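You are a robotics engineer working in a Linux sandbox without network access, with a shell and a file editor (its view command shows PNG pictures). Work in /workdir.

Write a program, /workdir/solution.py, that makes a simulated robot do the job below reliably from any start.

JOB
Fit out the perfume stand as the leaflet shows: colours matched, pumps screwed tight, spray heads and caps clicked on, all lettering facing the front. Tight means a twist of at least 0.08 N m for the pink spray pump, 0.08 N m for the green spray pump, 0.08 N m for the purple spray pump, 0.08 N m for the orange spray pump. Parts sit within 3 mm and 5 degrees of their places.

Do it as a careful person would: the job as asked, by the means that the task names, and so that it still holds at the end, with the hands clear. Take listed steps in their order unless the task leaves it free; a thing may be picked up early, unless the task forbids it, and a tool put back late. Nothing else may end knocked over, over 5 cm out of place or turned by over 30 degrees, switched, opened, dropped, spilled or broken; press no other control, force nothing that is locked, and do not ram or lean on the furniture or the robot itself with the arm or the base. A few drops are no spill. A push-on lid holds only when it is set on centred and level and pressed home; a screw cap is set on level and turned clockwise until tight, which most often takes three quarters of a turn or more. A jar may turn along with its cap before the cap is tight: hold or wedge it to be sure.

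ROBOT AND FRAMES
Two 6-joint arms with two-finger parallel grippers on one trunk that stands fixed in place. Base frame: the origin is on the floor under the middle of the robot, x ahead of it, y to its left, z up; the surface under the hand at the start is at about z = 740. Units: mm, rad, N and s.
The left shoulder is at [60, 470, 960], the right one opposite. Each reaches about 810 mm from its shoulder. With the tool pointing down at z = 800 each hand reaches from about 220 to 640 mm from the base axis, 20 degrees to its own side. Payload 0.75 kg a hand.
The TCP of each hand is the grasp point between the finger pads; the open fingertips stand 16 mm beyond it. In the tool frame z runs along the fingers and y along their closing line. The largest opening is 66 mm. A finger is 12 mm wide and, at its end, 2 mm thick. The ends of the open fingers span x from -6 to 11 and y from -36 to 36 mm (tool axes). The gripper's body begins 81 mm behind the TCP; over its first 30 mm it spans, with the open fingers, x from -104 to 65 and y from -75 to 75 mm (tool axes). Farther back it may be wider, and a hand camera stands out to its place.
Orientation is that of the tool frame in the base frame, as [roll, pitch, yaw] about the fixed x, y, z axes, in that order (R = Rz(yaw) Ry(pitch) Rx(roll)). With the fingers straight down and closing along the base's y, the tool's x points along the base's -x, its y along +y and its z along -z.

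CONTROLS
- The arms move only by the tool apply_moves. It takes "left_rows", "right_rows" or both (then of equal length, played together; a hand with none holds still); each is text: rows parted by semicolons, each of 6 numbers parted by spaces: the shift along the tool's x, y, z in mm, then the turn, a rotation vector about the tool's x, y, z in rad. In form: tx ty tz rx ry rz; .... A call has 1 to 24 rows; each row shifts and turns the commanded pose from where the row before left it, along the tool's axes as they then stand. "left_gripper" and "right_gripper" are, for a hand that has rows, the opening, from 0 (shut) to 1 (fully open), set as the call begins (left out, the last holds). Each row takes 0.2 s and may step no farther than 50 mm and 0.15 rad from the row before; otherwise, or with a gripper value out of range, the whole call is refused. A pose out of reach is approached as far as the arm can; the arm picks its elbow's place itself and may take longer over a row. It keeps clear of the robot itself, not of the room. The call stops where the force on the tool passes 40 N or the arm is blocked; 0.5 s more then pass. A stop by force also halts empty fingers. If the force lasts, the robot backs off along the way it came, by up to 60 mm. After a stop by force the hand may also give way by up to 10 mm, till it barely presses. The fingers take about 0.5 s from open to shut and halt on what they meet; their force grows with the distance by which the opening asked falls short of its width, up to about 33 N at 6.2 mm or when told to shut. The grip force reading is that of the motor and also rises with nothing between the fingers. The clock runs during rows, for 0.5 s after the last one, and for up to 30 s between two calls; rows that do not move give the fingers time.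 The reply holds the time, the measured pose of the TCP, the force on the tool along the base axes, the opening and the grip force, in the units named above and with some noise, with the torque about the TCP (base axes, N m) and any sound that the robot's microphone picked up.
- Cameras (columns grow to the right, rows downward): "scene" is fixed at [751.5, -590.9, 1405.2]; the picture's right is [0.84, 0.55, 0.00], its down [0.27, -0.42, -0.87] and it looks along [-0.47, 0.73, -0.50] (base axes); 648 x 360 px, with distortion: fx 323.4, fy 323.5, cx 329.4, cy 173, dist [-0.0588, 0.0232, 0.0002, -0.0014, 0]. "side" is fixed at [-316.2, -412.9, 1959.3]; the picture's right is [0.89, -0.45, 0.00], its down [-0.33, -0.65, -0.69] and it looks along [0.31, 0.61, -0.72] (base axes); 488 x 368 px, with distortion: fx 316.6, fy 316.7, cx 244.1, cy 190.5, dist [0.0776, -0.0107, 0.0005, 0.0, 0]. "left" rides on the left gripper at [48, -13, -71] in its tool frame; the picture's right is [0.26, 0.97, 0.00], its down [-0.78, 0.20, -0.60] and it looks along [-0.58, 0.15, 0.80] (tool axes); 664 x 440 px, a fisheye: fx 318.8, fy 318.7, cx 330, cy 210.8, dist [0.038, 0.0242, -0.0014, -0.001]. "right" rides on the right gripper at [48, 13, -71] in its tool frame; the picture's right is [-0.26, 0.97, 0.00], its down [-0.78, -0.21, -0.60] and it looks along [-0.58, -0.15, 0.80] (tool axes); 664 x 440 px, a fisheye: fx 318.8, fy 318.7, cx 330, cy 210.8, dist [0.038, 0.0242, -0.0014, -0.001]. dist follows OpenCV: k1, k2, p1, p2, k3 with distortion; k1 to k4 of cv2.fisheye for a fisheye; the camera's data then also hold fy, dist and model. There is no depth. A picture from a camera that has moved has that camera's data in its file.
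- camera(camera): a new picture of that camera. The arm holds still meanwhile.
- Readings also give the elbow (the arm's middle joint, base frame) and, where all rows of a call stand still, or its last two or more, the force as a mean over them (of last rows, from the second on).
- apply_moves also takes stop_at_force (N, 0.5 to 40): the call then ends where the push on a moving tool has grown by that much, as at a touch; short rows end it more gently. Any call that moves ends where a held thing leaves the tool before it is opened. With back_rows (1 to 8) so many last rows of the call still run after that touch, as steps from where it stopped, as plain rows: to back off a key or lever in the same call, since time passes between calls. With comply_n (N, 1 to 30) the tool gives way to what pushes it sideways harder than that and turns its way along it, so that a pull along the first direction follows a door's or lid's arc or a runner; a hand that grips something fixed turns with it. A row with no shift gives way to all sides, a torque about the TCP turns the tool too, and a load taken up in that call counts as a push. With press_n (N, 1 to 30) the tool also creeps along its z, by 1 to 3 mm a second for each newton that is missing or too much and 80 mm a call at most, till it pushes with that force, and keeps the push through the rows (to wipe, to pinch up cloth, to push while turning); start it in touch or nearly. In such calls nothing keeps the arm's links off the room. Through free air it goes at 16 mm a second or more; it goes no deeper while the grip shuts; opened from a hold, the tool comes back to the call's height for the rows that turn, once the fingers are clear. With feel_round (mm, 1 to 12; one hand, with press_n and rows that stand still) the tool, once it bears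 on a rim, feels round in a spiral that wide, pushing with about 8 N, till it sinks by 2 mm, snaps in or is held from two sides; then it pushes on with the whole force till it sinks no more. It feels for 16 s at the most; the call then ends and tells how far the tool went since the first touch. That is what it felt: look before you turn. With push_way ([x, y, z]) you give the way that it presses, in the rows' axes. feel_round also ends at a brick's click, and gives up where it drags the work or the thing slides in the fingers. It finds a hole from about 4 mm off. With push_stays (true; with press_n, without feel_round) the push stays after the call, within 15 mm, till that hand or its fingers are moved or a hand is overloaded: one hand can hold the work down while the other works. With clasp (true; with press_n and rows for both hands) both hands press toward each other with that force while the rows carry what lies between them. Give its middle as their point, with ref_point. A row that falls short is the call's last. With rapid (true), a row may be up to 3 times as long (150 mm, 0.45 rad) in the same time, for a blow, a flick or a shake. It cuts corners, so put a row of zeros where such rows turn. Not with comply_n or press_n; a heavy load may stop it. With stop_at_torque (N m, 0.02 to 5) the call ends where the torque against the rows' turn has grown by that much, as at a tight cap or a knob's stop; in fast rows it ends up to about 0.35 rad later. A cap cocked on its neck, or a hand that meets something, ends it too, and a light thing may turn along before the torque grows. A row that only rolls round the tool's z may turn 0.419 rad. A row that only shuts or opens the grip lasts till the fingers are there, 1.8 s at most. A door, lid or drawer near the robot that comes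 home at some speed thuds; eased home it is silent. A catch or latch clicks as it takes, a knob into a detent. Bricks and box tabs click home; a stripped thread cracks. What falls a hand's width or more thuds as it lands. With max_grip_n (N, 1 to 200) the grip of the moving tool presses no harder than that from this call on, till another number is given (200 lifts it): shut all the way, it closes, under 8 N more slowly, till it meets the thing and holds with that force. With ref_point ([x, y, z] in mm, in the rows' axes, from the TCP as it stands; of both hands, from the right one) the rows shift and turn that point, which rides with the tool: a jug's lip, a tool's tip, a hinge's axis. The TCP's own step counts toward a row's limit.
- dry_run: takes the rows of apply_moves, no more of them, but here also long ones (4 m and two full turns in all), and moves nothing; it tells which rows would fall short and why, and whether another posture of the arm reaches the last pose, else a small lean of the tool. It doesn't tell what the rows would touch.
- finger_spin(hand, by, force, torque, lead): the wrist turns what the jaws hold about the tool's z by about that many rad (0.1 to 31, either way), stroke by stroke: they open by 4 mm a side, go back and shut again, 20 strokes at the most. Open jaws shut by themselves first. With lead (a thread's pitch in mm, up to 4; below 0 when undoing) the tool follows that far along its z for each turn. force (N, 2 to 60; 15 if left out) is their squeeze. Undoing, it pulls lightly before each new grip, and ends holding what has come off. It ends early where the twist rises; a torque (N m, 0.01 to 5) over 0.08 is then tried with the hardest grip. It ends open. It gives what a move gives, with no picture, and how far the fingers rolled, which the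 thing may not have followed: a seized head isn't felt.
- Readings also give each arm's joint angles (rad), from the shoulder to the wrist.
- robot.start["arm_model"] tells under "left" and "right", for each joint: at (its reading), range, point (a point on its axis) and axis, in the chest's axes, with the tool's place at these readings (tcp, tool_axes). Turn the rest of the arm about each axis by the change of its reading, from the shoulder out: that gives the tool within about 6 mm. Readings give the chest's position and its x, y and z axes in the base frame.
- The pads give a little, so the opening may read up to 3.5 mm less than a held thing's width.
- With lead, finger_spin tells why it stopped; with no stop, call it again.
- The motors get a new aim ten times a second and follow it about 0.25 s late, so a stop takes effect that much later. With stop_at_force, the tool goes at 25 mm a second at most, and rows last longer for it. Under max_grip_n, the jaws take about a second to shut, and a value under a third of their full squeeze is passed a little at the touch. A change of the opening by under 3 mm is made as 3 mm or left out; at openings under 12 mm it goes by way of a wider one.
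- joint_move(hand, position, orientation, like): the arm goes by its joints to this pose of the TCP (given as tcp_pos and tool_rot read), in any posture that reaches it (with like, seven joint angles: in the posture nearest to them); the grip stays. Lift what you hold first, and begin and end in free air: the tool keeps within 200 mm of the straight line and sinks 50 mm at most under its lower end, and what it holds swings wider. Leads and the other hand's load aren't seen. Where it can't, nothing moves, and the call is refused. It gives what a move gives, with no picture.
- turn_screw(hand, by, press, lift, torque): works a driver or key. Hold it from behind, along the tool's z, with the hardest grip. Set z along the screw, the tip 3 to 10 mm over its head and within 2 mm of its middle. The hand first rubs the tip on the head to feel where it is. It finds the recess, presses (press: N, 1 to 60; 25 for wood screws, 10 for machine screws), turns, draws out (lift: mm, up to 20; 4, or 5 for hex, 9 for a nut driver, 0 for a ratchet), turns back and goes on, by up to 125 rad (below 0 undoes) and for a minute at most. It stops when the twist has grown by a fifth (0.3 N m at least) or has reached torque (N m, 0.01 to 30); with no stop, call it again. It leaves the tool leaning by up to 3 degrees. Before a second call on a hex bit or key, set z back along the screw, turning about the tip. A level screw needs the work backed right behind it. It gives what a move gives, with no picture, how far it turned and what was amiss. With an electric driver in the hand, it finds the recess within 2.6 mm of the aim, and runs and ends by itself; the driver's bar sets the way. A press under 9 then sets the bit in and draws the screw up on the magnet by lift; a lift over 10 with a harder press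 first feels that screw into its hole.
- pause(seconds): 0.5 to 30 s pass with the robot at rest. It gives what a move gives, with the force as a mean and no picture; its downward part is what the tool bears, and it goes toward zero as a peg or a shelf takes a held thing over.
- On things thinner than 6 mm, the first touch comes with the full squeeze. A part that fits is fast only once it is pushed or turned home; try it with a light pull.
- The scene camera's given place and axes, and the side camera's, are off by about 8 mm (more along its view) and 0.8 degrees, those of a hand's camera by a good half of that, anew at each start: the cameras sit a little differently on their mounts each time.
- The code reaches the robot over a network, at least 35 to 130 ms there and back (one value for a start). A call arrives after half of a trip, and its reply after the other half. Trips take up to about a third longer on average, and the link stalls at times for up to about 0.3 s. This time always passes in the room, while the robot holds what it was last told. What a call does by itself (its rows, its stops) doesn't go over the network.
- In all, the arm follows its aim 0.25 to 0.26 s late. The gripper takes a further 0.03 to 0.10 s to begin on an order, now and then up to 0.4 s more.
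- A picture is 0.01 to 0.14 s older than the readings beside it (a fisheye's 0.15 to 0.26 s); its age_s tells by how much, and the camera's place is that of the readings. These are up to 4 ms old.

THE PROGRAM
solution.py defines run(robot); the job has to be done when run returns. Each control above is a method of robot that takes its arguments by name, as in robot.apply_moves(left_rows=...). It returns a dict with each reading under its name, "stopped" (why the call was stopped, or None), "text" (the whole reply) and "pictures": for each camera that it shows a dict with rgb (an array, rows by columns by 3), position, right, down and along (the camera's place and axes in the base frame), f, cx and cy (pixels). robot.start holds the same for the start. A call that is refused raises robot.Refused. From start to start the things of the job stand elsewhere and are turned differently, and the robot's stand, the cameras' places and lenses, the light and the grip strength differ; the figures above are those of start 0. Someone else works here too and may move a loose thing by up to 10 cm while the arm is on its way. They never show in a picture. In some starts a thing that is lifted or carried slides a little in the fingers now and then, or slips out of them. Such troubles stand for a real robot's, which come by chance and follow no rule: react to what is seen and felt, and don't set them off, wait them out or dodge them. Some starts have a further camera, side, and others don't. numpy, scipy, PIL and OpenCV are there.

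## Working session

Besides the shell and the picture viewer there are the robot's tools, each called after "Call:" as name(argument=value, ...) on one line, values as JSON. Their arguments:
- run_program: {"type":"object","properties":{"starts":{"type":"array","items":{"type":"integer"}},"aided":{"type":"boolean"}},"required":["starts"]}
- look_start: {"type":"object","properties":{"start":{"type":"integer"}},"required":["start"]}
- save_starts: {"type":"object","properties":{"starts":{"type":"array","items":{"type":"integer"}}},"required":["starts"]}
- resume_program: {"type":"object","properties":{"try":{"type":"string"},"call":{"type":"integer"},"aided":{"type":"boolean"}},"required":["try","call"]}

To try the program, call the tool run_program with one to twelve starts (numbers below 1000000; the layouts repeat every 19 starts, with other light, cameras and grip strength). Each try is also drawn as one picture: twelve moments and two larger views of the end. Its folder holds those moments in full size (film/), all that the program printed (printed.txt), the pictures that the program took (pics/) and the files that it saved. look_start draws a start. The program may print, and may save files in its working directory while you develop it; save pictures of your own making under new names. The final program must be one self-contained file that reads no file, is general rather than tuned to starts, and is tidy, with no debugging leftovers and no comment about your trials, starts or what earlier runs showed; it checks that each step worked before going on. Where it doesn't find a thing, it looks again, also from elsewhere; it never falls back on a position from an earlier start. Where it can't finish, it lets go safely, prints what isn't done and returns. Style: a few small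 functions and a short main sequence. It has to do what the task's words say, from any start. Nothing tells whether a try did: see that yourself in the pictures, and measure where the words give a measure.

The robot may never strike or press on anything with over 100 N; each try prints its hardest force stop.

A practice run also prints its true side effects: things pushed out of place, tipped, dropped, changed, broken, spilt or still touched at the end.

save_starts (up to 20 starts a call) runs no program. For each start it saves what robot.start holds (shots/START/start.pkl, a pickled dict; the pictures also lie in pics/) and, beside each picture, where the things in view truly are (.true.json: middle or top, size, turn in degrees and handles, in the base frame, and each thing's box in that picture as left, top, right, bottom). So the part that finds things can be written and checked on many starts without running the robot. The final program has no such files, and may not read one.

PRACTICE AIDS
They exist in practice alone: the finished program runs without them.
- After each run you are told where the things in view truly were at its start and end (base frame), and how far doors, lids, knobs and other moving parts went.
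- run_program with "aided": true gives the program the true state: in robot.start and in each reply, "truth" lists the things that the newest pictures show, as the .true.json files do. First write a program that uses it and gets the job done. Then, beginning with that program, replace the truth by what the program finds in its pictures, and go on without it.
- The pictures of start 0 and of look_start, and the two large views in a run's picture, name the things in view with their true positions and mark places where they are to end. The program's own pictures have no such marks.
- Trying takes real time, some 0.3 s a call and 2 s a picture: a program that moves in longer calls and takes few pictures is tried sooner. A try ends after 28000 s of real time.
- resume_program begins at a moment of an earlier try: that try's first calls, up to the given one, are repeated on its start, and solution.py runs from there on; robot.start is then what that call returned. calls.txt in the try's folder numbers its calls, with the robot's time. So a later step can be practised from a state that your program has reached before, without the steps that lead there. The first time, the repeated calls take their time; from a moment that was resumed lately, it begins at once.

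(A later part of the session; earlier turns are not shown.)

```bash
cd /workdir && ls && wc -l src/* && cat build.sh env.sh exp/lim.py
```

```text
X_3_left.pkl
X_3_right.pkl
X_4_left.pkl
X_4_right.pkl
__pycache__
allsim.sh
base0.py
base1.py
build.sh
dev.py
dims.py
e1.py
ed.py
env.sh
err.py
exp
fake.py
fingerfit.py
geo.py
kin.py
lay.py
mc.py
mont.py
pics
runs
sfit.pkl
sfit.py
shots
show.py
sim.py
solution.py
src
start0
t1.py
t10.py
t11.py
t12.py
t13.py
t14.py
t15.py
t16.py
t17.py
t18.py
t19.py
t2.py
t20.py
t21.py
t22.py
t23.py
t24.py
t25.py
t26.py
t27.py
t28.py
t29.py
t3.py
t30.py
t31.py
t32.py
t33.py
t34.py
t35.py
t36.py
t37.py
t38.py
t39.py
t4.py
t40.py
t41.py
t42.py
t43.py
t44.py
t45.py
t46.py
t47.py
t48.py
t49.py
t5.py
t6.py
t7.py
t8.py
t9.py
top.py
truth.py
v
   82 src/a_geom.py
  191 src/b_arm.py
  169 src/c_view.py
  108 src/d_stand.py
  142 src/e_parts.py
  236 src/f_find.py
  128 src/g_plan.py
  181 src/h_bench.py
  191 src/i_watch.py
  302 src/j_work.py
   49 src/k_main.py
 1779 total
#!/bin/sh
# build.sh final | dev [extra files]
cd /workdir
if [ "$1" = final ]; then cat src/*.py | grep -v -E '^\s*(note\(|DBG\.)' > solution.py
else shift; cat src/*.py exp/log.py "$@" > solution.py; fi
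python -m py_compile solution.py && wc -l solution.py
export OMP_NUM_THREADS=1 OPENBLAS_NUM_THREADS=1
LIMIT = 1800
```

```bash
cd /workdir && cat src/a_geom.py src/b_arm.py src/c_view.py
```

```text
"""Fits out the perfume stand: bottles, pumps, spray heads, caps and the name plate."""
import collections
import copy
import itertools

import cv2
import numpy as np
from scipy.spatial import ConvexHull, cKDTree
from scipy.spatial.transform import Rotation

inv, norm, rad = np.linalg.inv, np.linalg.norm, np.radians
X, Y, Z = np.eye(3)


# ---------------------------------------------------------------- geometry

def frame(turn=(0, 0, 0), at=(0, 0, 0)):
    """A 4 x 4 pose from a rotation (vector or matrix) and a position."""
    turn, pose = np.asarray(turn, float), np.eye(4)
    pose[:3, :3] = turn if turn.ndim == 2 else cv2.Rodrigues(turn)[0]
    pose[:3, 3] = at
    return pose


def shift(x=0, y=0, z=0):
    return frame(at=(x, y, z))


def turn_of(pose):
    return Rotation.from_matrix(pose[:3, :3]).as_rotvec()


def carry(pose, points):
    return np.asarray(points, float) @ pose[:3, :3].T + pose[:3, 3]


def unit(v):
    return v / (norm(v, axis=-1, keepdims=True) + 1e-12)


def wrap(angle):
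    return (angle + np.pi) % (2 * np.pi) - np.pi


def yaw_of(pose):
    return np.arctan2(pose[1, 0], pose[0, 0])


def between(a, b, share):
    """The pose that lies this share of the way from a to b."""
    pose = a @ frame(share * turn_of(inv(a) @ b))
    pose[:3, 3] = a[:3, 3] + share * (b[:3, 3] - a[:3, 3])
    return pose


# ---------------------------------------------------------------- arm kinematics

UPPER, CRANK, FOREARM, HAND = 300.0, 59.55, 300.0, 199.8
LOWEST = np.array([-2.9, -1.7, 0.42, -2.9, 0.2, -2.95])
HIGHEST = np.array([2.9, 1.17, 3.0, 2.9, 2.12, 2.95])


def forward(shoulder, q):
    return (frame(q[0] * Z, shoulder) @ frame(q[1] * Y) @ frame(q[2] * Y, (CRANK, 0, UPPER))
            @ frame(q[3] * Z) @ frame(q[4] * Y, (0, 0, FOREARM)) @ frame(q[5] * Z) @ shift(z=HAND))


def inverse(shoulder, poses):
    """Joint angles (elbow up, wrist bent down) for one or many tool poses; NaN where out of reach."""
    axes = poses[..., :3, :3]
    x, y, z = np.moveaxis(poses[..., :3, 3] - HAND * axes[..., 2] - shoulder, -1, 0)
    out, link, crank = np.hypot(x, y), np.hypot(UPPER, CRANK), np.arctan2(CRANK, UPPER)
    with np.errstate(invalid='ignore'):
        bend = np.arccos((out ** 2 + z ** 2 - link ** 2 - FOREARM ** 2) / (2 * link * FOREARM))
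    waist = np.arctan2(y, x)
    lean = np.arctan2(out, z) - np.arctan2(FOREARM * np.sin(bend), link + FOREARM * np.cos(bend))
    cw, sw, cp, sp = np.cos(waist), np.sin(waist), np.cos(lean + bend), np.sin(lean + bend)
    forearm = np.stack([np.stack([cw * cp, sw * cp, -sp], -1), np.stack([-sw, cw, 0 * cw], -1),
                        np.stack([cw * sp, sw * sp, cp], -1)], -2)
    w = forearm @ axes
    return np.stack([waist, lean - crank, bend + crank, np.arctan2(w[..., 1, 2], w[..., 0, 2]),
                     np.arccos(np.clip(w[..., 2, 2], -1, 1)), np.arctan2(w[..., 2, 1], -w[..., 2, 0])], -1)


# ---------------------------------------------------------------- one arm

OPEN = 66.0
FRICTION = np.array([2.1, 18.5, 6.6, 4.0, 3.6, 3.0]) / 1000
STIFFNESS = np.array([43, 265, 227, 78, 37, 10.4]) * 1000
STILL = '0 0 0 0 0 0'


class Trouble(Exception):
    """A step did not work out."""


class NoWay(Trouble):
    """No free path was found, and nothing has moved."""


class Blocked(Trouble):
    """The hand was kept from a place."""


def within_limits(q, margin=0.0):
    return ((q > LOWEST + margin) & (q < HIGHEST - margin)).all(-1)


def read_pose(reply, side):
    return frame(Rotation.from_euler('xyz', reply[side + '_tool_rot']).as_matrix(), reply[side + '_tcp_pos'])


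def joint_path(stops):
    """Joint angles, one set for each row, that lead through the stops."""
    path = []
    for start, end in zip(stops, stops[1:]):
        count = int(np.ceil(max(abs(end - start) / [0.07, 0.06, 0.08, 0.12, 0.12, 0.13]) - 1e-6))
        path += [start + (end - start) * (i + 1) / count for i in range(count)]
    return np.array(path or stops[-1:])


class Arm:
    """Moves a hand in true coordinates. Its errors are those of the joints, the base, the camera and the lens."""

    def __init__(self, robot, side):
        start = robot.start
        self.robot, self.side, self.sign = robot, side, 1 if side == 'left' else -1
        self.shoulder = np.add(start['chest position'], start['arm_model'][side]['point'][1])
        picture = start['pictures'][side]
        axes = Rotation.from_matrix(np.column_stack([picture[k] for k in ('right', 'down', 'along')]))
        self.drawn_mount = inv(read_pose(start, side)) @ frame(axes.as_matrix(), picture['position'])
        self.errors, self.white, self.snaps = np.zeros(16), np.ones(3), 0
        self.read(start)
        self.aim = self.joints

    def read(self, reply):
        self.reply, self.snaps = reply, self.snaps + ('snap' in reply['text'].partition('heard')[2])
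        self.joints = inverse(self.shoulder, read_pose(reply, self.side))
        self.opening = reply[self.side + '_opening']

    def tool(self, joints=None, errors=None):
        errors = self.errors if errors is None else errors
        return forward(self.shoulder + errors[6:9], (self.joints if joints is None else joints) + errors[:6])

    def mount(self, errors=None):
        errors = self.errors if errors is None else errors
        return self.drawn_mount @ frame(errors[12:15], errors[9:12])

    def solve(self, poses):
        return inverse(self.shoulder + self.errors[6:9], poses) - self.errors[:6]

    def reaches(self, poses, margin=0.0):
        return within_limits(self.solve(poses), margin)

    def lag(self, joints):
        """How far each joint's aim must lead it to overcome friction, and the sag under gravity."""
        spread = (norm(carry(self.tool(joints), -100 * Z)[:2] - self.shoulder[:2]) - 450) / 100
        shoulder = np.eye(6)[1] * spread / 1000
        return FRICTION + 3.4 * shoulder, -4.5 * shoulder

    def preload(self, joints, force):
        """How far each joint's aim must lead it for the fingertips to push down with this force."""
        heights = [carry(self.tool(joints + 1e-4 * nudge), 10 * Z)[2] for nudge in np.eye(7, 6)]
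        return force * (heights[6] - np.array(heights[:6])) / 1e-4 / STIFFNESS

    def play(self, rows, **options):
        for first in range(0, len(rows), 24):
            self.read(self.robot.apply_moves(**{self.side + '_rows': ';'.join(rows[first:first + 24])}, **options))
            if self.reply['stopped']:
                self.aim = self.joints
                raise Blocked('the %s arm was %s' % (self.side, self.reply['stopped']))

    def send(self, aims, rest=0, **options):
        """Sets the joints' aims one after the other, as rows."""
        pose, rows = forward(self.shoulder, self.aim), []
        for self.aim in aims:
            goal = forward(self.shoulder, self.aim)
            count = int(max(norm(goal[:3, 3] - pose[:3, 3]) / 48, norm(turn_of(inv(pose) @ goal)) / 0.145)) + 1
            for left in range(count, 0, -1):
                step = inv(pose) @ between(pose, goal, 1 / left)
                rows.append(' '.join('%.5f' % v for v in (*step[:3, 3], *turn_of(step))))
                pose = pose @ step
        self.play(rows + [STILL] * rest, **options)

    def outcome(self, aims):
        """Where friction leaves the joints after these aims."""
        joints = self.joints
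        for aim in aims:
            band, sag = self.lag(joints)
            joints = np.clip(joints, aim - sag - band, aim - sag + band)
        return joints

    def drive(self, aims, rest=0, **options):
        """Sends aims, and learns from where the joints come to rest how far the true aim has strayed."""
        begin, expected = self.joints, self.outcome(aims)
        self.send(aims, rest, **options)
        band, sag = self.lag(self.joints)
        lead = np.where(abs(self.joints - begin) > 0.002, self.aim - expected, self.aim - self.joints) - sag
        self.aim = self.joints + sag + np.clip(lead, -band, band)

    def lead(self, path):
        """The aims that take the joints along a path against their friction."""
        band, sag = self.lag(self.joints)
        last, slack, aims = self.joints, np.clip((self.aim - self.joints - sag) / band, -1, 1), []
        for q in path:
            moves = abs(q - last) > 0.0008
            slack, last = np.where(moves, np.sign(q - last), slack), np.where(moves, q, last)
            band, sag = self.lag(q)
            aims.append(last + sag + slack * band)
        return aims

    def follow(self, path, rest=0, **options):
        self.drive(self.lead(path), rest, **options)

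    def straight(self, goal, step):
        here = self.tool()
        count = int(max(norm(goal[:3, 3] - here[:3, 3]) / step, norm(turn_of(inv(here) @ goal)) / 0.1)) + 1
        path = self.solve(np.array([between(here, goal, (i + 1) / count) for i in range(count)]))
        if not within_limits(path, -0.06).all():
            raise NoWay('the %s hand cannot reach there' % self.side)
        return path

    def line(self, goal, step=12.0, **options):
        self.follow(self.straight(goal, step), **options)

    def glide(self, point, spot):
        """Lowers a point of the tool to a spot, with rows that do not turn: those are the most exact. Gives the miss."""
        aimed, here = forward(self.shoulder, self.aim), carry(self.tool(), point)
        way, move, aims = np.r_[spot[:2], min(spot[2], here[2] - 0.2)] - here, np.zeros(3), []
        for share in np.linspace(0, 1, int(norm(way) / 4) + 2)[1:]:
            for _ in range(20):
                aim = inverse(self.shoulder, shift(*move) @ aimed)
                if np.isnan(aim).any():
                    raise NoWay('the %s hand cannot reach there' % self.side)
                move = move + 0.7 * (here + share * way - carry(self.tool(self.outcome(aims + [aim])), point))
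            aims.append(aim)
        self.drive(aims)
        note('glide', move, carry(self.tool(), point) - spot)
        return carry(self.tool(), point) - spot

    def descend(self, goal, point, tolerance):
        """Comes down to a pose, most exactly with one point of the tool, and gives the miss there."""
        wrist = carry(goal, -HAND * Z) - self.shoulder
        slant = Z + 0.12 * np.sign(wrist[2]) * unit(wrist * [1, 1, 0])  # This keeps the elbow turning one way.
        self.line(shift(*17 * slant) @ goal)
        note('lead', carry(self.tool(), point) - carry(goal, point))
        for height in (8, 0, -0.5):
            miss = self.glide(point, carry(goal, point) + height * slant)
            if miss[2] > 7.5 or not height and norm(miss[:2]) < tolerance and miss[2] < 1.5:
                break
        return miss + height * slant

    def push(self, height, force):
        """Goes straight down towards a height and ends with a downward force. Gives the height that is left."""
        aims = self.lead(self.straight(shift(z=min(height - self.tool()[2, 3], -1)) @ self.tool(), 3))
        self.send(aims + [aims[-1] + self.preload(self.joints, share * force)
                          for share in np.linspace(0, 1, int(force / 4) + 2)[1:]], 1)
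        note('push', force, self.tool()[2, 3] - height, self.reply[self.side + '_contact_force'], self.snaps)
        return self.tool()[2, 3] - height

    def roll(self, angle, step, sink=0.0, **options):
        """Turns the last joint alone. Gives the twist that it is left with."""
        count = int(abs(angle) / step) + 1
        self.aim = inverse(self.shoulder, forward(self.shoulder, self.aim) @ frame(angle * Z, sink * Z))
        self.play(['0 0 %.4f 0 0 %.5f' % (sink / count, angle / count)] * count, **options)
        return self.reply[self.side + '_wrist_torque'][2]

    def relax(self):
        """Takes the load off the joints without moving them."""
        self.send(np.linspace(self.aim, self.joints + self.lag(self.joints)[1], 3)[1:])

    def grip(self, width, rest=3, **options):
        self.send([], rest, **{self.side + '_gripper': min(width / OPEN, 1)}, **options)


# ---------------------------------------------------------------- pictures

TABLE, STAND_TOP = 740.0, 770.0
FINGER = np.array([[(x, y, z) for x in xs for y in ys] for xs, ys, z in (
    ((-1.2, 8.5), (-0.2, 2), 15.8), ((-22, 20.5), (5.7, 26.5), -42), ((-26, 29), (6.5, 32), -50),
    ((-26, 30), (7, 35), -62), ((-20, 26), (8, 38), -81))])


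def fingers(opening):
    """The corners of both fingers' cross sections, from the tip back, in the tool frame."""
    return (FINGER + opening / 2 * Y) * np.array([[1, 1, 1], [1, -1, 1]])[:, None, None]


def sample(image, pixels):
    flat = pixels.reshape(-1, pixels.shape[-2], 2).astype(np.float32)
    out = cv2.remap(image, flat[..., 0], flat[..., 1], cv2.INTER_LINEAR)
    return out.reshape(pixels.shape[:-1] + image.shape[2:])


class View:
    """A picture from a hand's camera."""

    def __init__(self, arm, picture=None):
        picture = picture or arm.robot.camera(camera=arm.side)['pictures'][arm.side]
        self.arm, self.joints, self.opening = arm, arm.joints, arm.opening
        self.focal, self.centre = np.array([picture['f'], picture['fy']]), np.array([picture['cx'], picture['cy']])
        self.bend = np.r_[picture['dist'][::-1], 1]
        self.image = cv2.GaussianBlur(picture['rgb'].astype(np.float32), (0, 0), 0.7)
        self.labels, self.load = {}, []
        self.place()

    def place(self):
        """Works out where the camera was and which pixels the fingers leave free."""
        self.eye = self.arm.tool(self.joints) @ self.arm.mount()
        free = np.zeros(self.image.shape[:2], np.uint8)
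        free[3:-3, 3:-3] = 1
        for finger in carry(inv(self.arm.mount()), fingers(self.opening)):
            for a, b in zip(finger, finger[1:]):
                sections = [self.lens(a + share * (b - a)) for share in np.linspace(0, 1, 5)]
                for pair in zip(sections, sections[1:]):
                    cv2.fillConvexPoly(free, cv2.convexHull(np.vstack(pair).round().astype(np.int32)), 0)
        self.free = cv2.erode(free, np.ones((5, 5))).astype(np.float32)

    def paint(self, mask, solids, value, grow=0):
        """Draws convex solids into a mask."""
        for corners in solids:
            seen = carry(inv(self.eye), corners)
            if (seen[:, 2] > 0.2 * norm(seen, axis=1)).all():
                hull = cv2.convexHull((self.lens(seen) * 8).round().astype(np.int32))
                cv2.fillConvexPoly(mask, hull, value, shift=3)
                if grow:
                    cv2.polylines(mask, [hull], True, value, 2 * grow, shift=3)
        return mask

    def past(self, solids):
        """This view without the pixels that the solids cover."""
        view = copy.copy(self)
        view.free = self.paint(self.free.copy(), solids, 0, 3)
        return view

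    def lens(self, points, zoom=None):
        off = np.hypot(points[..., 0], points[..., 1]) + 1e-9
        angle = np.minimum(np.arctan2(off, points[..., 2]), 1.6)
        scale = angle * np.polyval(self.bend, angle ** 2) / off * (1 + (self.arm.errors[15] if zoom is None else zoom))
        return points[..., :2] * scale[..., None] * self.focal + self.centre

    def project(self, points):
        return self.lens(carry(inv(self.eye), points))

    def ray(self, pixels):
        flat = (np.asarray(pixels, float) - self.centre) / self.focal / (1 + self.arm.errors[15])
        angle = size = norm(flat, axis=-1, keepdims=True) + 1e-9
        for _ in range(8):
            angle = size / np.polyval(self.bend, angle ** 2)
        return np.concatenate([flat / size * np.sin(angle), np.cos(angle)], -1) @ self.eye[:3, :3].T

    def labels_at(self, pixels):
        if not self.labels:
            self.labels['all'] = labels_of(self.image, self.arm.white)
        column, row = np.moveaxis(np.clip(pixels + 0.5, 0, np.subtract(self.free.shape[::-1], 1)).astype(int), -1, 0)
        return np.where(self.free[row, column] > 0, self.labels['all'][row, column], LABEL['hidden'])

    def from_above(self, grid):
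        """The picture and its free pixels at a grid of points."""
        pixels = self.project(grid)
        return sample(self.image, pixels), sample(self.free, pixels) > 0.99


def level_grid(xs, ys, z):
    return np.stack(np.meshgrid(xs, ys, [z], indexing='ij'), -1)[:, :, 0]


def least_squares(residuals, sigma, scale, rounds=3, start=None):
    """Robust Gauss-Newton fit of values expected near zero. Gives the values and their covariance."""
    x = np.zeros(len(sigma)) if start is None else start / sigma
    for _ in range(rounds):
        miss = residuals(x * sigma)
        slope = np.array([residuals((x + 1e-4 * e) * sigma) - miss for e in np.eye(len(x))]) / 1e-4
        change = np.zeros(len(x))
        for _ in range(4):
            weighted = slope / (1 + ((miss + change @ slope) / scale) ** 2)
            normal = weighted @ slope.T + np.eye(len(x))
            change = -np.linalg.solve(normal, weighted @ miss + x)
        x = x + change
    return x * sigma, inv(normal) * np.outer(sigma, sigma)


class Edges:
    """Where a picture shows the edges on which given points of a model should lie."""

    def __init__(self, view, pose, points, tangents, strength, reach, free=None):
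        pixels = view.project(carry(pose, points))
        along = unit(view.project(carry(pose, points + 0.05 * tangents)) - pixels)
        self.view, self.points, self.normals = view, points, along[:, ::-1] * [-1, 1]
        offsets = np.arange(-reach - 2.5, reach + 2.6, 0.5)
        lines = pixels[:, None] + offsets[:, None] * self.normals[:, None]
        profile = sum(sample(view.image, lines + side * along[:, None]) for side in (-1.2, 0, 1.2)) / 3
        power, offsets = strength(profile), offsets[4:-4]
        peaks = np.where((power[:, 1:-1] >= power[:, 2:]) & (power[:, 1:-1] >= power[:, :-2]), power[:, 1:-1], 0)
        best = np.argmax(peaks * np.exp(-0.8 * (offsets[1:-1] / reach) ** 2), 1)
        a, b, c = (power[np.arange(len(best)), best + i] for i in range(3))
        self.offsets = offsets[best + 1] + 0.25 * np.clip((a - c) / (a - 2 * b + c - 1e-9), -1, 1)
        self.found = pixels + self.offsets[:, None] * self.normals
        self.free = sample(view.free if free is None else free, np.stack([pixels, self.found], 1)).min(1) > 0.99
        self.weights = np.clip((peaks[np.arange(len(best)), best] - 0.04) / 0.12, 0, 1) * self.free

    def misses(self, in_camera, zoom=None):
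        return ((self.view.lens(carry(in_camera, self.points), zoom) - self.found) * self.normals).sum(1) * self.weights

    def hits(self):
        return (abs(self.offsets) < 1) & (self.weights > 0.4)


def in_sight(edges):
    return sum(marks.free.sum() for marks in edges)


def share_found(edges, least=1):
    """Of the model's points that are in sight, the share that lies on edges."""
    return sum(marks.hits().sum() for marks in edges) / max(in_sight(edges), least)


def contrast(profile):
    """The step in brightness and in hue across each place of the profiles, relative to the brightness there."""
    inner, outer = profile[:, 2:-6], profile[:, 6:-2]
    step = (outer - inner) / ((outer + inner).mean(2, keepdims=True) / 2 + 15)
    return step.mean(2), norm(step - step.mean(2, keepdims=True), axis=2)


def any_edge(profile):
    bright, hue = contrast(profile)
    return np.hypot(0.7 * bright, 2 * hue)


def fit(match, pose, sigma, reaches, axes=None):
    """Moves a model onto its edges. Sigma holds the leeway: turns, then shifts, along the axes of a given pose."""
    axes = shift(*pose[:3, 3]) if axes is None else axes

    def moved(x):
        return axes @ frame(x[:3], x[3:]) @ inv(axes) @ pose

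    x, sigma = np.zeros(6), np.array(sigma, float)
    for reach in reaches:
        edges = match(moved(x), reach)
        x, spread = least_squares(lambda x: np.concatenate([e.misses(inv(e.view.eye) @ moved(x)) for e in edges]),
                                  sigma, max(reach / 5, 0.5), 1, x)
    return moved(x), match(moved(x), 2), np.sqrt(np.diag(spread))
```

```bash
cd /workdir && cat src/d_stand.py src/e_parts.py
```

```text
# ---------------------------------------------------------------- the stand and the calibration on it

POCKETS = np.array([((i - 1.5) * 57, 11, 0) for i in range(4)])
SLOT = np.array([0, -29, 0])


def segments(corners, counts):
    """Points and tangents along a chain of corners."""
    corners = np.array(corners, float)
    lines = [(a + (b - a) * np.arange(1, n + 1)[:, None] / (n + 1), np.tile(unit(b - a), (n, 1)))
             for a, b, n in zip(corners, corners[1:], counts)]
    return np.concatenate(lines, 1)


def rectangle(centre, x, y, z, counts):
    return segments(centre + np.array([(-x, -y, z), (x, -y, z), (x, y, z), (-x, y, z), (-x, -y, z)]), counts * 2)


RIM = rectangle(0, 120, 42.5, 0, (40, 14))
HOLES = np.concatenate([rectangle(p, 16.5, 16.5, -1.1, (8, 8)) for p in POCKETS]
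                       + [rectangle(SLOT, 60.4, 1.6, -0.6, (24, 1))], 1)


def hole_edge(profile):
    return np.maximum(contrast(profile)[0], 0)


def stand_edges(views):
    return lambda pose, reach: [Edges(view, pose, *lines, strength, reach) for view in views
                                for lines, strength in ((RIM, any_edge), (HOLES, hole_edge))]


def stand_guesses(view, centre, span, yaws):
    """Likely poses of the stand, from its dark holes and its grey top in the picture seen from above."""
    xs, ys = (c + np.arange(-span - 135, span + 136, 3.0) for c in centre[:2])
    image, free = view.from_above(level_grid(xs, ys, STAND_TOP))
    free = free.astype(np.float32)
    light = np.log(image.mean(2) + 10)
    dark = (cv2.GaussianBlur(light * free, (0, 0), 6) / (cv2.GaussianBlur(free, (0, 0), 6) + 1e-3) - light)
    warm = (image[..., 0] - image[..., 2]) / (image.max(2) + 5)
    grey = np.median(warm[free > 0]) - 0.08 - warm if free.any() else warm
    guesses = []
    for yaw in yaws:
        x, y, _ = np.moveaxis(carry(frame(-yaw * Z), level_grid(*[np.arange(-135, 136, 3.0)] * 2, 0)), -1, 0)
        top = (abs(x) < 120) & (abs(y) < 42.5)
        holes = top & ((abs((x + 114) % 57 - 28.5) < 16.5) & (abs(y - 11) < 16.5) | (abs(x) < 60) & (abs(y + 29) < 3))
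        pattern = np.where(holes, 1, top * -holes.sum() / (top & ~holes).sum())
        outline = np.where(top, 1, -2.0 * ((abs(x) < 130) & (abs(y) < 52)))
        score = sum(cv2.matchTemplate(np.clip(seen, -top_value, top_value) * free, wanted.astype(np.float32), cv2.TM_CCORR)
                    for seen, top_value, wanted in ((dark, 0.5, pattern), (2 * grey, 0.1, outline)))
        i, j = np.unravel_index(score.argmax(), score.shape)
        guesses.append((score.max(), frame(yaw * Z, (xs[i + 45], ys[j + 45], STAND_TOP))))
    return [pose for _, pose in sorted(guesses, key=lambda guess: -guess[0])]


def spot_stand(view, near=None):
    """The stand as one picture shows it, with its edges, or None."""
    guesses = (stand_guesses(view, (400, 20), 260, rad(np.arange(0, 360, 6)))[:6] if near is None else
               stand_guesses(view, near[:3, 3], 45, yaw_of(near) + rad(np.arange(-9, 10, 3)))[:2])
    fits = [fit(stand_edges([view]), guess, [0.05] * 3 + [15] * 3, (8, 6, 4, 3, 2, 2)) for guess in guesses]
    pose, (rim, holes), _ = max(fits, key=lambda found: sum(edges.hits().sum() for edges in found[1]))
    if holes.hits().sum() > max(70, 0.6 * holes.free.sum()) and rim.hits().sum() > max(30, 0.5 * rim.free.sum()):
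        return pose, (rim, holes)


def finger_edges(view):
    """The outline of the open fingers, which ties the camera to the tool."""
    outline = segments([(-23.1, 6.04, -45), (-1.16, -0.19, 15.75), (8.5, -0.19, 15.75)], (24, 3))
    outline = np.concatenate([outline, segments([(8.5, 1.99, 15.8), (15.1, 15.4, -16)], [16])], 1)
    points = np.vstack([(outline[0] + view.opening / 2 * Y) * (1, side, 1) for side in (1, -1)])
    tangents = np.vstack([outline[1] * (side, 1, side) for side in (1, -1)])
    tool, everywhere = view.arm.tool(view.joints), np.ones_like(view.free)
    first = Edges(view, tool, points, tangents, any_edge, 2, everywhere)
    shifts = np.array(list(itertools.product(np.arange(-9, 9.1), np.arange(-9, 9.1), np.arange(-16, 16.1, 2))))
    pixels = view.lens(carry(inv(view.arm.mount()), points) + shifts[:, None])
    light = np.log(cv2.GaussianBlur(view.image.mean(2), (0, 0), 1.5) + 10)
    score = abs(sample(light, pixels + 2.5 * first.normals) - sample(light, pixels - 2.5 * first.normals)).clip(0, 0.5).sum(1)
    guess = shift(*view.eye[:3, :3] @ shifts[score.argmax()]) @ tool
    return fit(lambda pose, reach: [Edges(view, pose, points, tangents, any_edge, reach, everywhere)],
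               guess, [0.008] * 3 + [3] * 3, (5, 4, 3, 2))[1][0]


ERROR_SIZES = np.r_[rad([1, 1, 1, 2.5, 2.5, 2.5]), 1, 1, 4, 6, 6, 8, rad([0.6] * 3), 0.006]


def calibrate(arms, stand, stand_marks, finger_marks):
    """Finds the arms' errors and the stand's pose that explain all the edges. Gives that pose."""
    def placed(x):
        return frame((yaw_of(stand) + x[-1]) * Z, (*stand[:2, 3] + x[-3:-1], STAND_TOP))

    def misses(x):
        errors = dict(zip(arms, x[:-3].reshape(len(arms), -1)))
        out = []
        for edges in stand_marks + finger_marks:
            arm = edges.view.arm
            thing = inv(arm.tool(edges.view.joints, errors[arm])) @ placed(x) if edges in stand_marks else np.eye(4)
            out.append(edges.misses(inv(arm.mount(errors[arm])) @ thing, errors[arm][15]))
        return np.concatenate(out) / 2

    sigma = np.r_[np.tile(ERROR_SIZES, len(arms)), 50, 50, 0.3]
    x = np.r_[np.concatenate([arm.errors for arm in arms]), 0, 0, 0]
    for scale in (20, 3, 0.4):
        x = least_squares(misses, sigma, scale, 2, x)[0]
    for arm, errors in zip(arms, x[:-3].reshape(len(arms), -1)):
        arm.errors = errors
    return placed(x)


# ---------------------------------------------------------------- the parts and how they look

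COLOURS = ('pink', 'green', 'purple', 'orange')
ROUND = ('pump', 'head', 'cap')
RING = np.column_stack([f(np.arange(32) * np.pi / 16) for f in (np.cos, np.sin, np.zeros_like)])


def drum(radius, low, high, bevel=0.0):
    return np.vstack([r * RING + z * Z for r, z in ((radius - bevel, low), (radius, low + bevel),
                                                    (radius, high - bevel), (radius - bevel, high))])


def block(x, y, low, high, bevel=0.0):
    half, signs = np.array([x, y, (high - low) / 2]), np.array(list(itertools.product((-1, 1), repeat=3)))
    return np.vstack([signs * (half - bevel * (1 - axis)) for axis in np.eye(3)]) + (low + high) / 2 * Z


# Convex pieces of each kind of part, and whether they are painted. The front is towards -y.
PIECES = {
    'bottle': [(block(15.9, 15.9, 0, 58.2, 1.3), True), (drum(7.5, 58.2, 70, 0.8), False)],
    'pump': [(drum(12.3, 0, 2), True), (drum(9.6, 2, 14.8, 0.7), True), (drum(5, 14.8, 17.8), True),
             (drum(1.9, 17.8, 27, 0.3), False), (drum(3.2, -11, 0), False), (drum(1.5, -48, -11), False)],
    'head': [(drum(6.2, 0, 14.2, 0.5), True)],
    'cap': [(drum(13.1, 0, 39.4, 1.0), True)],
    'plate': [(block(60, 1.5, 0, 22), True)],
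}


def outlines(view, pose, pieces, spacing=3.0):
    """Points and tangents on each piece's outline that no other piece hides, and the outlines in pixels."""
    eye = carry(inv(pose), view.eye[:3, 3])
    chains, polygons = [], []
    for corners, _ in pieces:
        ahead = unit(corners.mean(0) - eye)
        across = unit(np.cross(ahead, (0.6, 0.7, 0.1)))
        flat = (corners - eye) @ np.array([across, np.cross(ahead, across)]).T / ((corners - eye) @ ahead)[:, None]
        hull = cv2.convexHull((flat * 320).astype(np.float32), clockwise=True, returnPoints=False)[:, 0]
        loop = np.r_[hull, hull[0]]
        length = np.r_[0, np.cumsum(norm(np.diff(flat[loop], axis=0), axis=1))] * 320
        at = np.linspace(0, length[-1], int(length[-1] / spacing) + 6, endpoint=False)
        side = np.searchsorted(length, at, 'right') - 1
        edges = corners[loop[side + 1]] - corners[loop[side]]
        points = corners[loop[side]] + edges * ((at - length[side]) / np.diff(length)[side])[:, None]
        chains.append((points, unit(edges)))
        polygons.append(view.project(carry(pose, points)).astype(np.float32))
    seen = []
    for i, (points, tangents) in enumerate(chains):
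        keep = np.ones(len(points), bool)
        for j, (corners, painted) in enumerate(pieces):
            low, high = corners[:, 2].min(), corners[:, 2].max()
            behind = (eye[2] > high) if pieces[i][0][:, 2].mean() > high else (eye[2] < low)
            if j != i and not (behind and painted != pieces[i][1]):
                keep &= np.array([cv2.pointPolygonTest(polygons[j], tuple(map(float, p)), True) < -1.5 for p in polygons[i]])
        seen.append((points[keep], tangents[keep]))
    return seen, polygons


# Name, range of hue, least saturation and least brightness. Later lines overrule earlier ones.
TINTS = (('glare', 0, 360, -1, 240), ('glare', 170, 350, 0.09, 200), ('wood', 24, 60, 0.13, 0), ('gold', 35, 56, 0.43, 0),
         ('pink', 315, 365, 0.24, 0), ('green', 85, 170, 0.24, 0), ('purple', 245, 298, 0.24, 0),
         ('orange', 5, 23, 0.42, 0), ('orange', 5, 31, 0.62, 0), ('orange', 5, 35, 0.43, 215))
LABEL = {name: i for i, name in enumerate([*COLOURS, 'gold', 'wood', 'grey', 'glare', 'hidden'])}


def labels_of(colours, white):
    """Sorts pixels by hue and saturation."""
    hue, saturation, value = np.moveaxis(cv2.cvtColor((colours / white).astype(np.float32), cv2.COLOR_RGB2HSV), -1, 0)
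    labels, brightness = np.full(hue.shape, LABEL['grey'], np.uint8), colours.max(-1)
    saturation[saturation * value < 7] = 0
    for name, low, high, least, dimmest in TINTS:
        labels[((hue - low) % 360 < high - low) & (saturation > least) & (brightness > dimmest)] = LABEL[name]
    return labels


def white_of(views, stand):
    """The colour that the grey top of the stand has in these pictures."""
    grid = carry(stand, level_grid(np.arange(-115, 115, 3), np.r_[-38, -35, -22, -18, -14, -10, 34, 38], 0))
    colours = np.vstack([image[free] for image, free in (view.from_above(grid) for view in views)])
    return np.median(colours / colours.mean(1, keepdims=True), 0)


def paint_edge(view, colour, painted):
    def strength(profile):
        labels = labels_of(profile, view.arm.white)
        own, other = labels == LABEL[colour], (labels < LABEL['wood']) & (labels != LABEL[colour])
        inside, outside = own[:, :-8] | own[:, 2:-6], own[:, 8:]
        shining = (labels[:, :-8] == LABEL['glare']) & (labels[:, 8:] != LABEL['glare'])
        gate = np.select([outside, inside, shining], [0.1, 1, 0.7], 0.3) if painted else np.where(own[:, :-8], 0.1, 0.6)
        return np.minimum(any_edge(profile), 0.25 + 0.2 * any_edge(profile)) * gate * ~other[:, :-8]
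    return strength


def part_edges(views, colour, *models):
    return lambda pose, reach: [Edges(view, pose, points, tangents, paint_edge(view, colour, painted), reach)
                                for view in views for pieces in models
                                for (points, tangents), (_, painted) in zip(outlines(view, pose, pieces)[0], pieces)
                                if len(points)]


def patch(xs, zs, y):
    return np.array([(x, y, z) for x in xs for z in zs])


def disc(radius):
    return np.vstack([RING[::4] * 0.2, RING[::2] * 0.5, RING[1::2] * 0.75, RING]) * radius


# What tells apart the poses of a part that have the same outline: the step from one such pose to the next and
# their number; then the place, facing and size of the mark (a label, an opening or lettering), and its contrast.
Mark = collections.namedtuple('Mark', 'step count points facing size contrast')
MARKS = {'bottle': Mark(frame(np.pi / 2 * Z), 4, patch(np.linspace(-9, 9, 6), [23, 26, 29, 41, 45, 49], -15.9), -Y, 20, 0),
         'pump': Mark(np.eye(4), 1, disc(9), -Z, 0, 1),
         'head': Mark(frame(np.pi * X, 14.2 * Z), 2, disc(4), -Z, 8, 0.1),
         'cap': Mark(frame(np.pi * X, 39.4 * Z), 2, disc(10), -Z, 20, 0.14),
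         'plate': Mark(frame(np.pi * Z), 2, patch(np.linspace(-45, 45, 46), [11.5, 13, 14.5], -1.5), -Y, 8, 0.1)}


class Part:
    """A loose part. Its pose is None until it has been seen."""

    def __init__(self, kind, colour):
        self.kind, self.colour, self.name = kind, colour, '%s %s' % (colour, kind)
        self.pieces, self.mark, self.pose, self.fitted = PIECES[kind], MARKS[kind], None, False
        self.corners = np.vstack([corners for corners, _ in self.pieces])
        self.top = [(block(60, 1.5, 9, 22), True)] if kind == 'plate' else self.pieces[:4]
        self.body = np.vstack([corners for corners, painted in self.top if painted])
        self.evidence, self.inspected, self.last, self.handle = np.zeros(self.mark.count), False, None, None
        self.searches, self.mishaps, self.moves, self.turned, self.tight = 0, 0, 0, 0.0, False

    def done(self):
        return self.fitted and (self.tight or self.kind != 'pump')

    def solids(self):
        return [] if self.pose is None else [carry(self.pose, corners) for corners, _ in self.pieces]

    def middle(self):
        return carry(self.pose, self.body.mean(0))

    def alike(self):
        return [self.pose @ np.linalg.matrix_power(self.mark.step, k) for k in range(self.mark.count)]
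```

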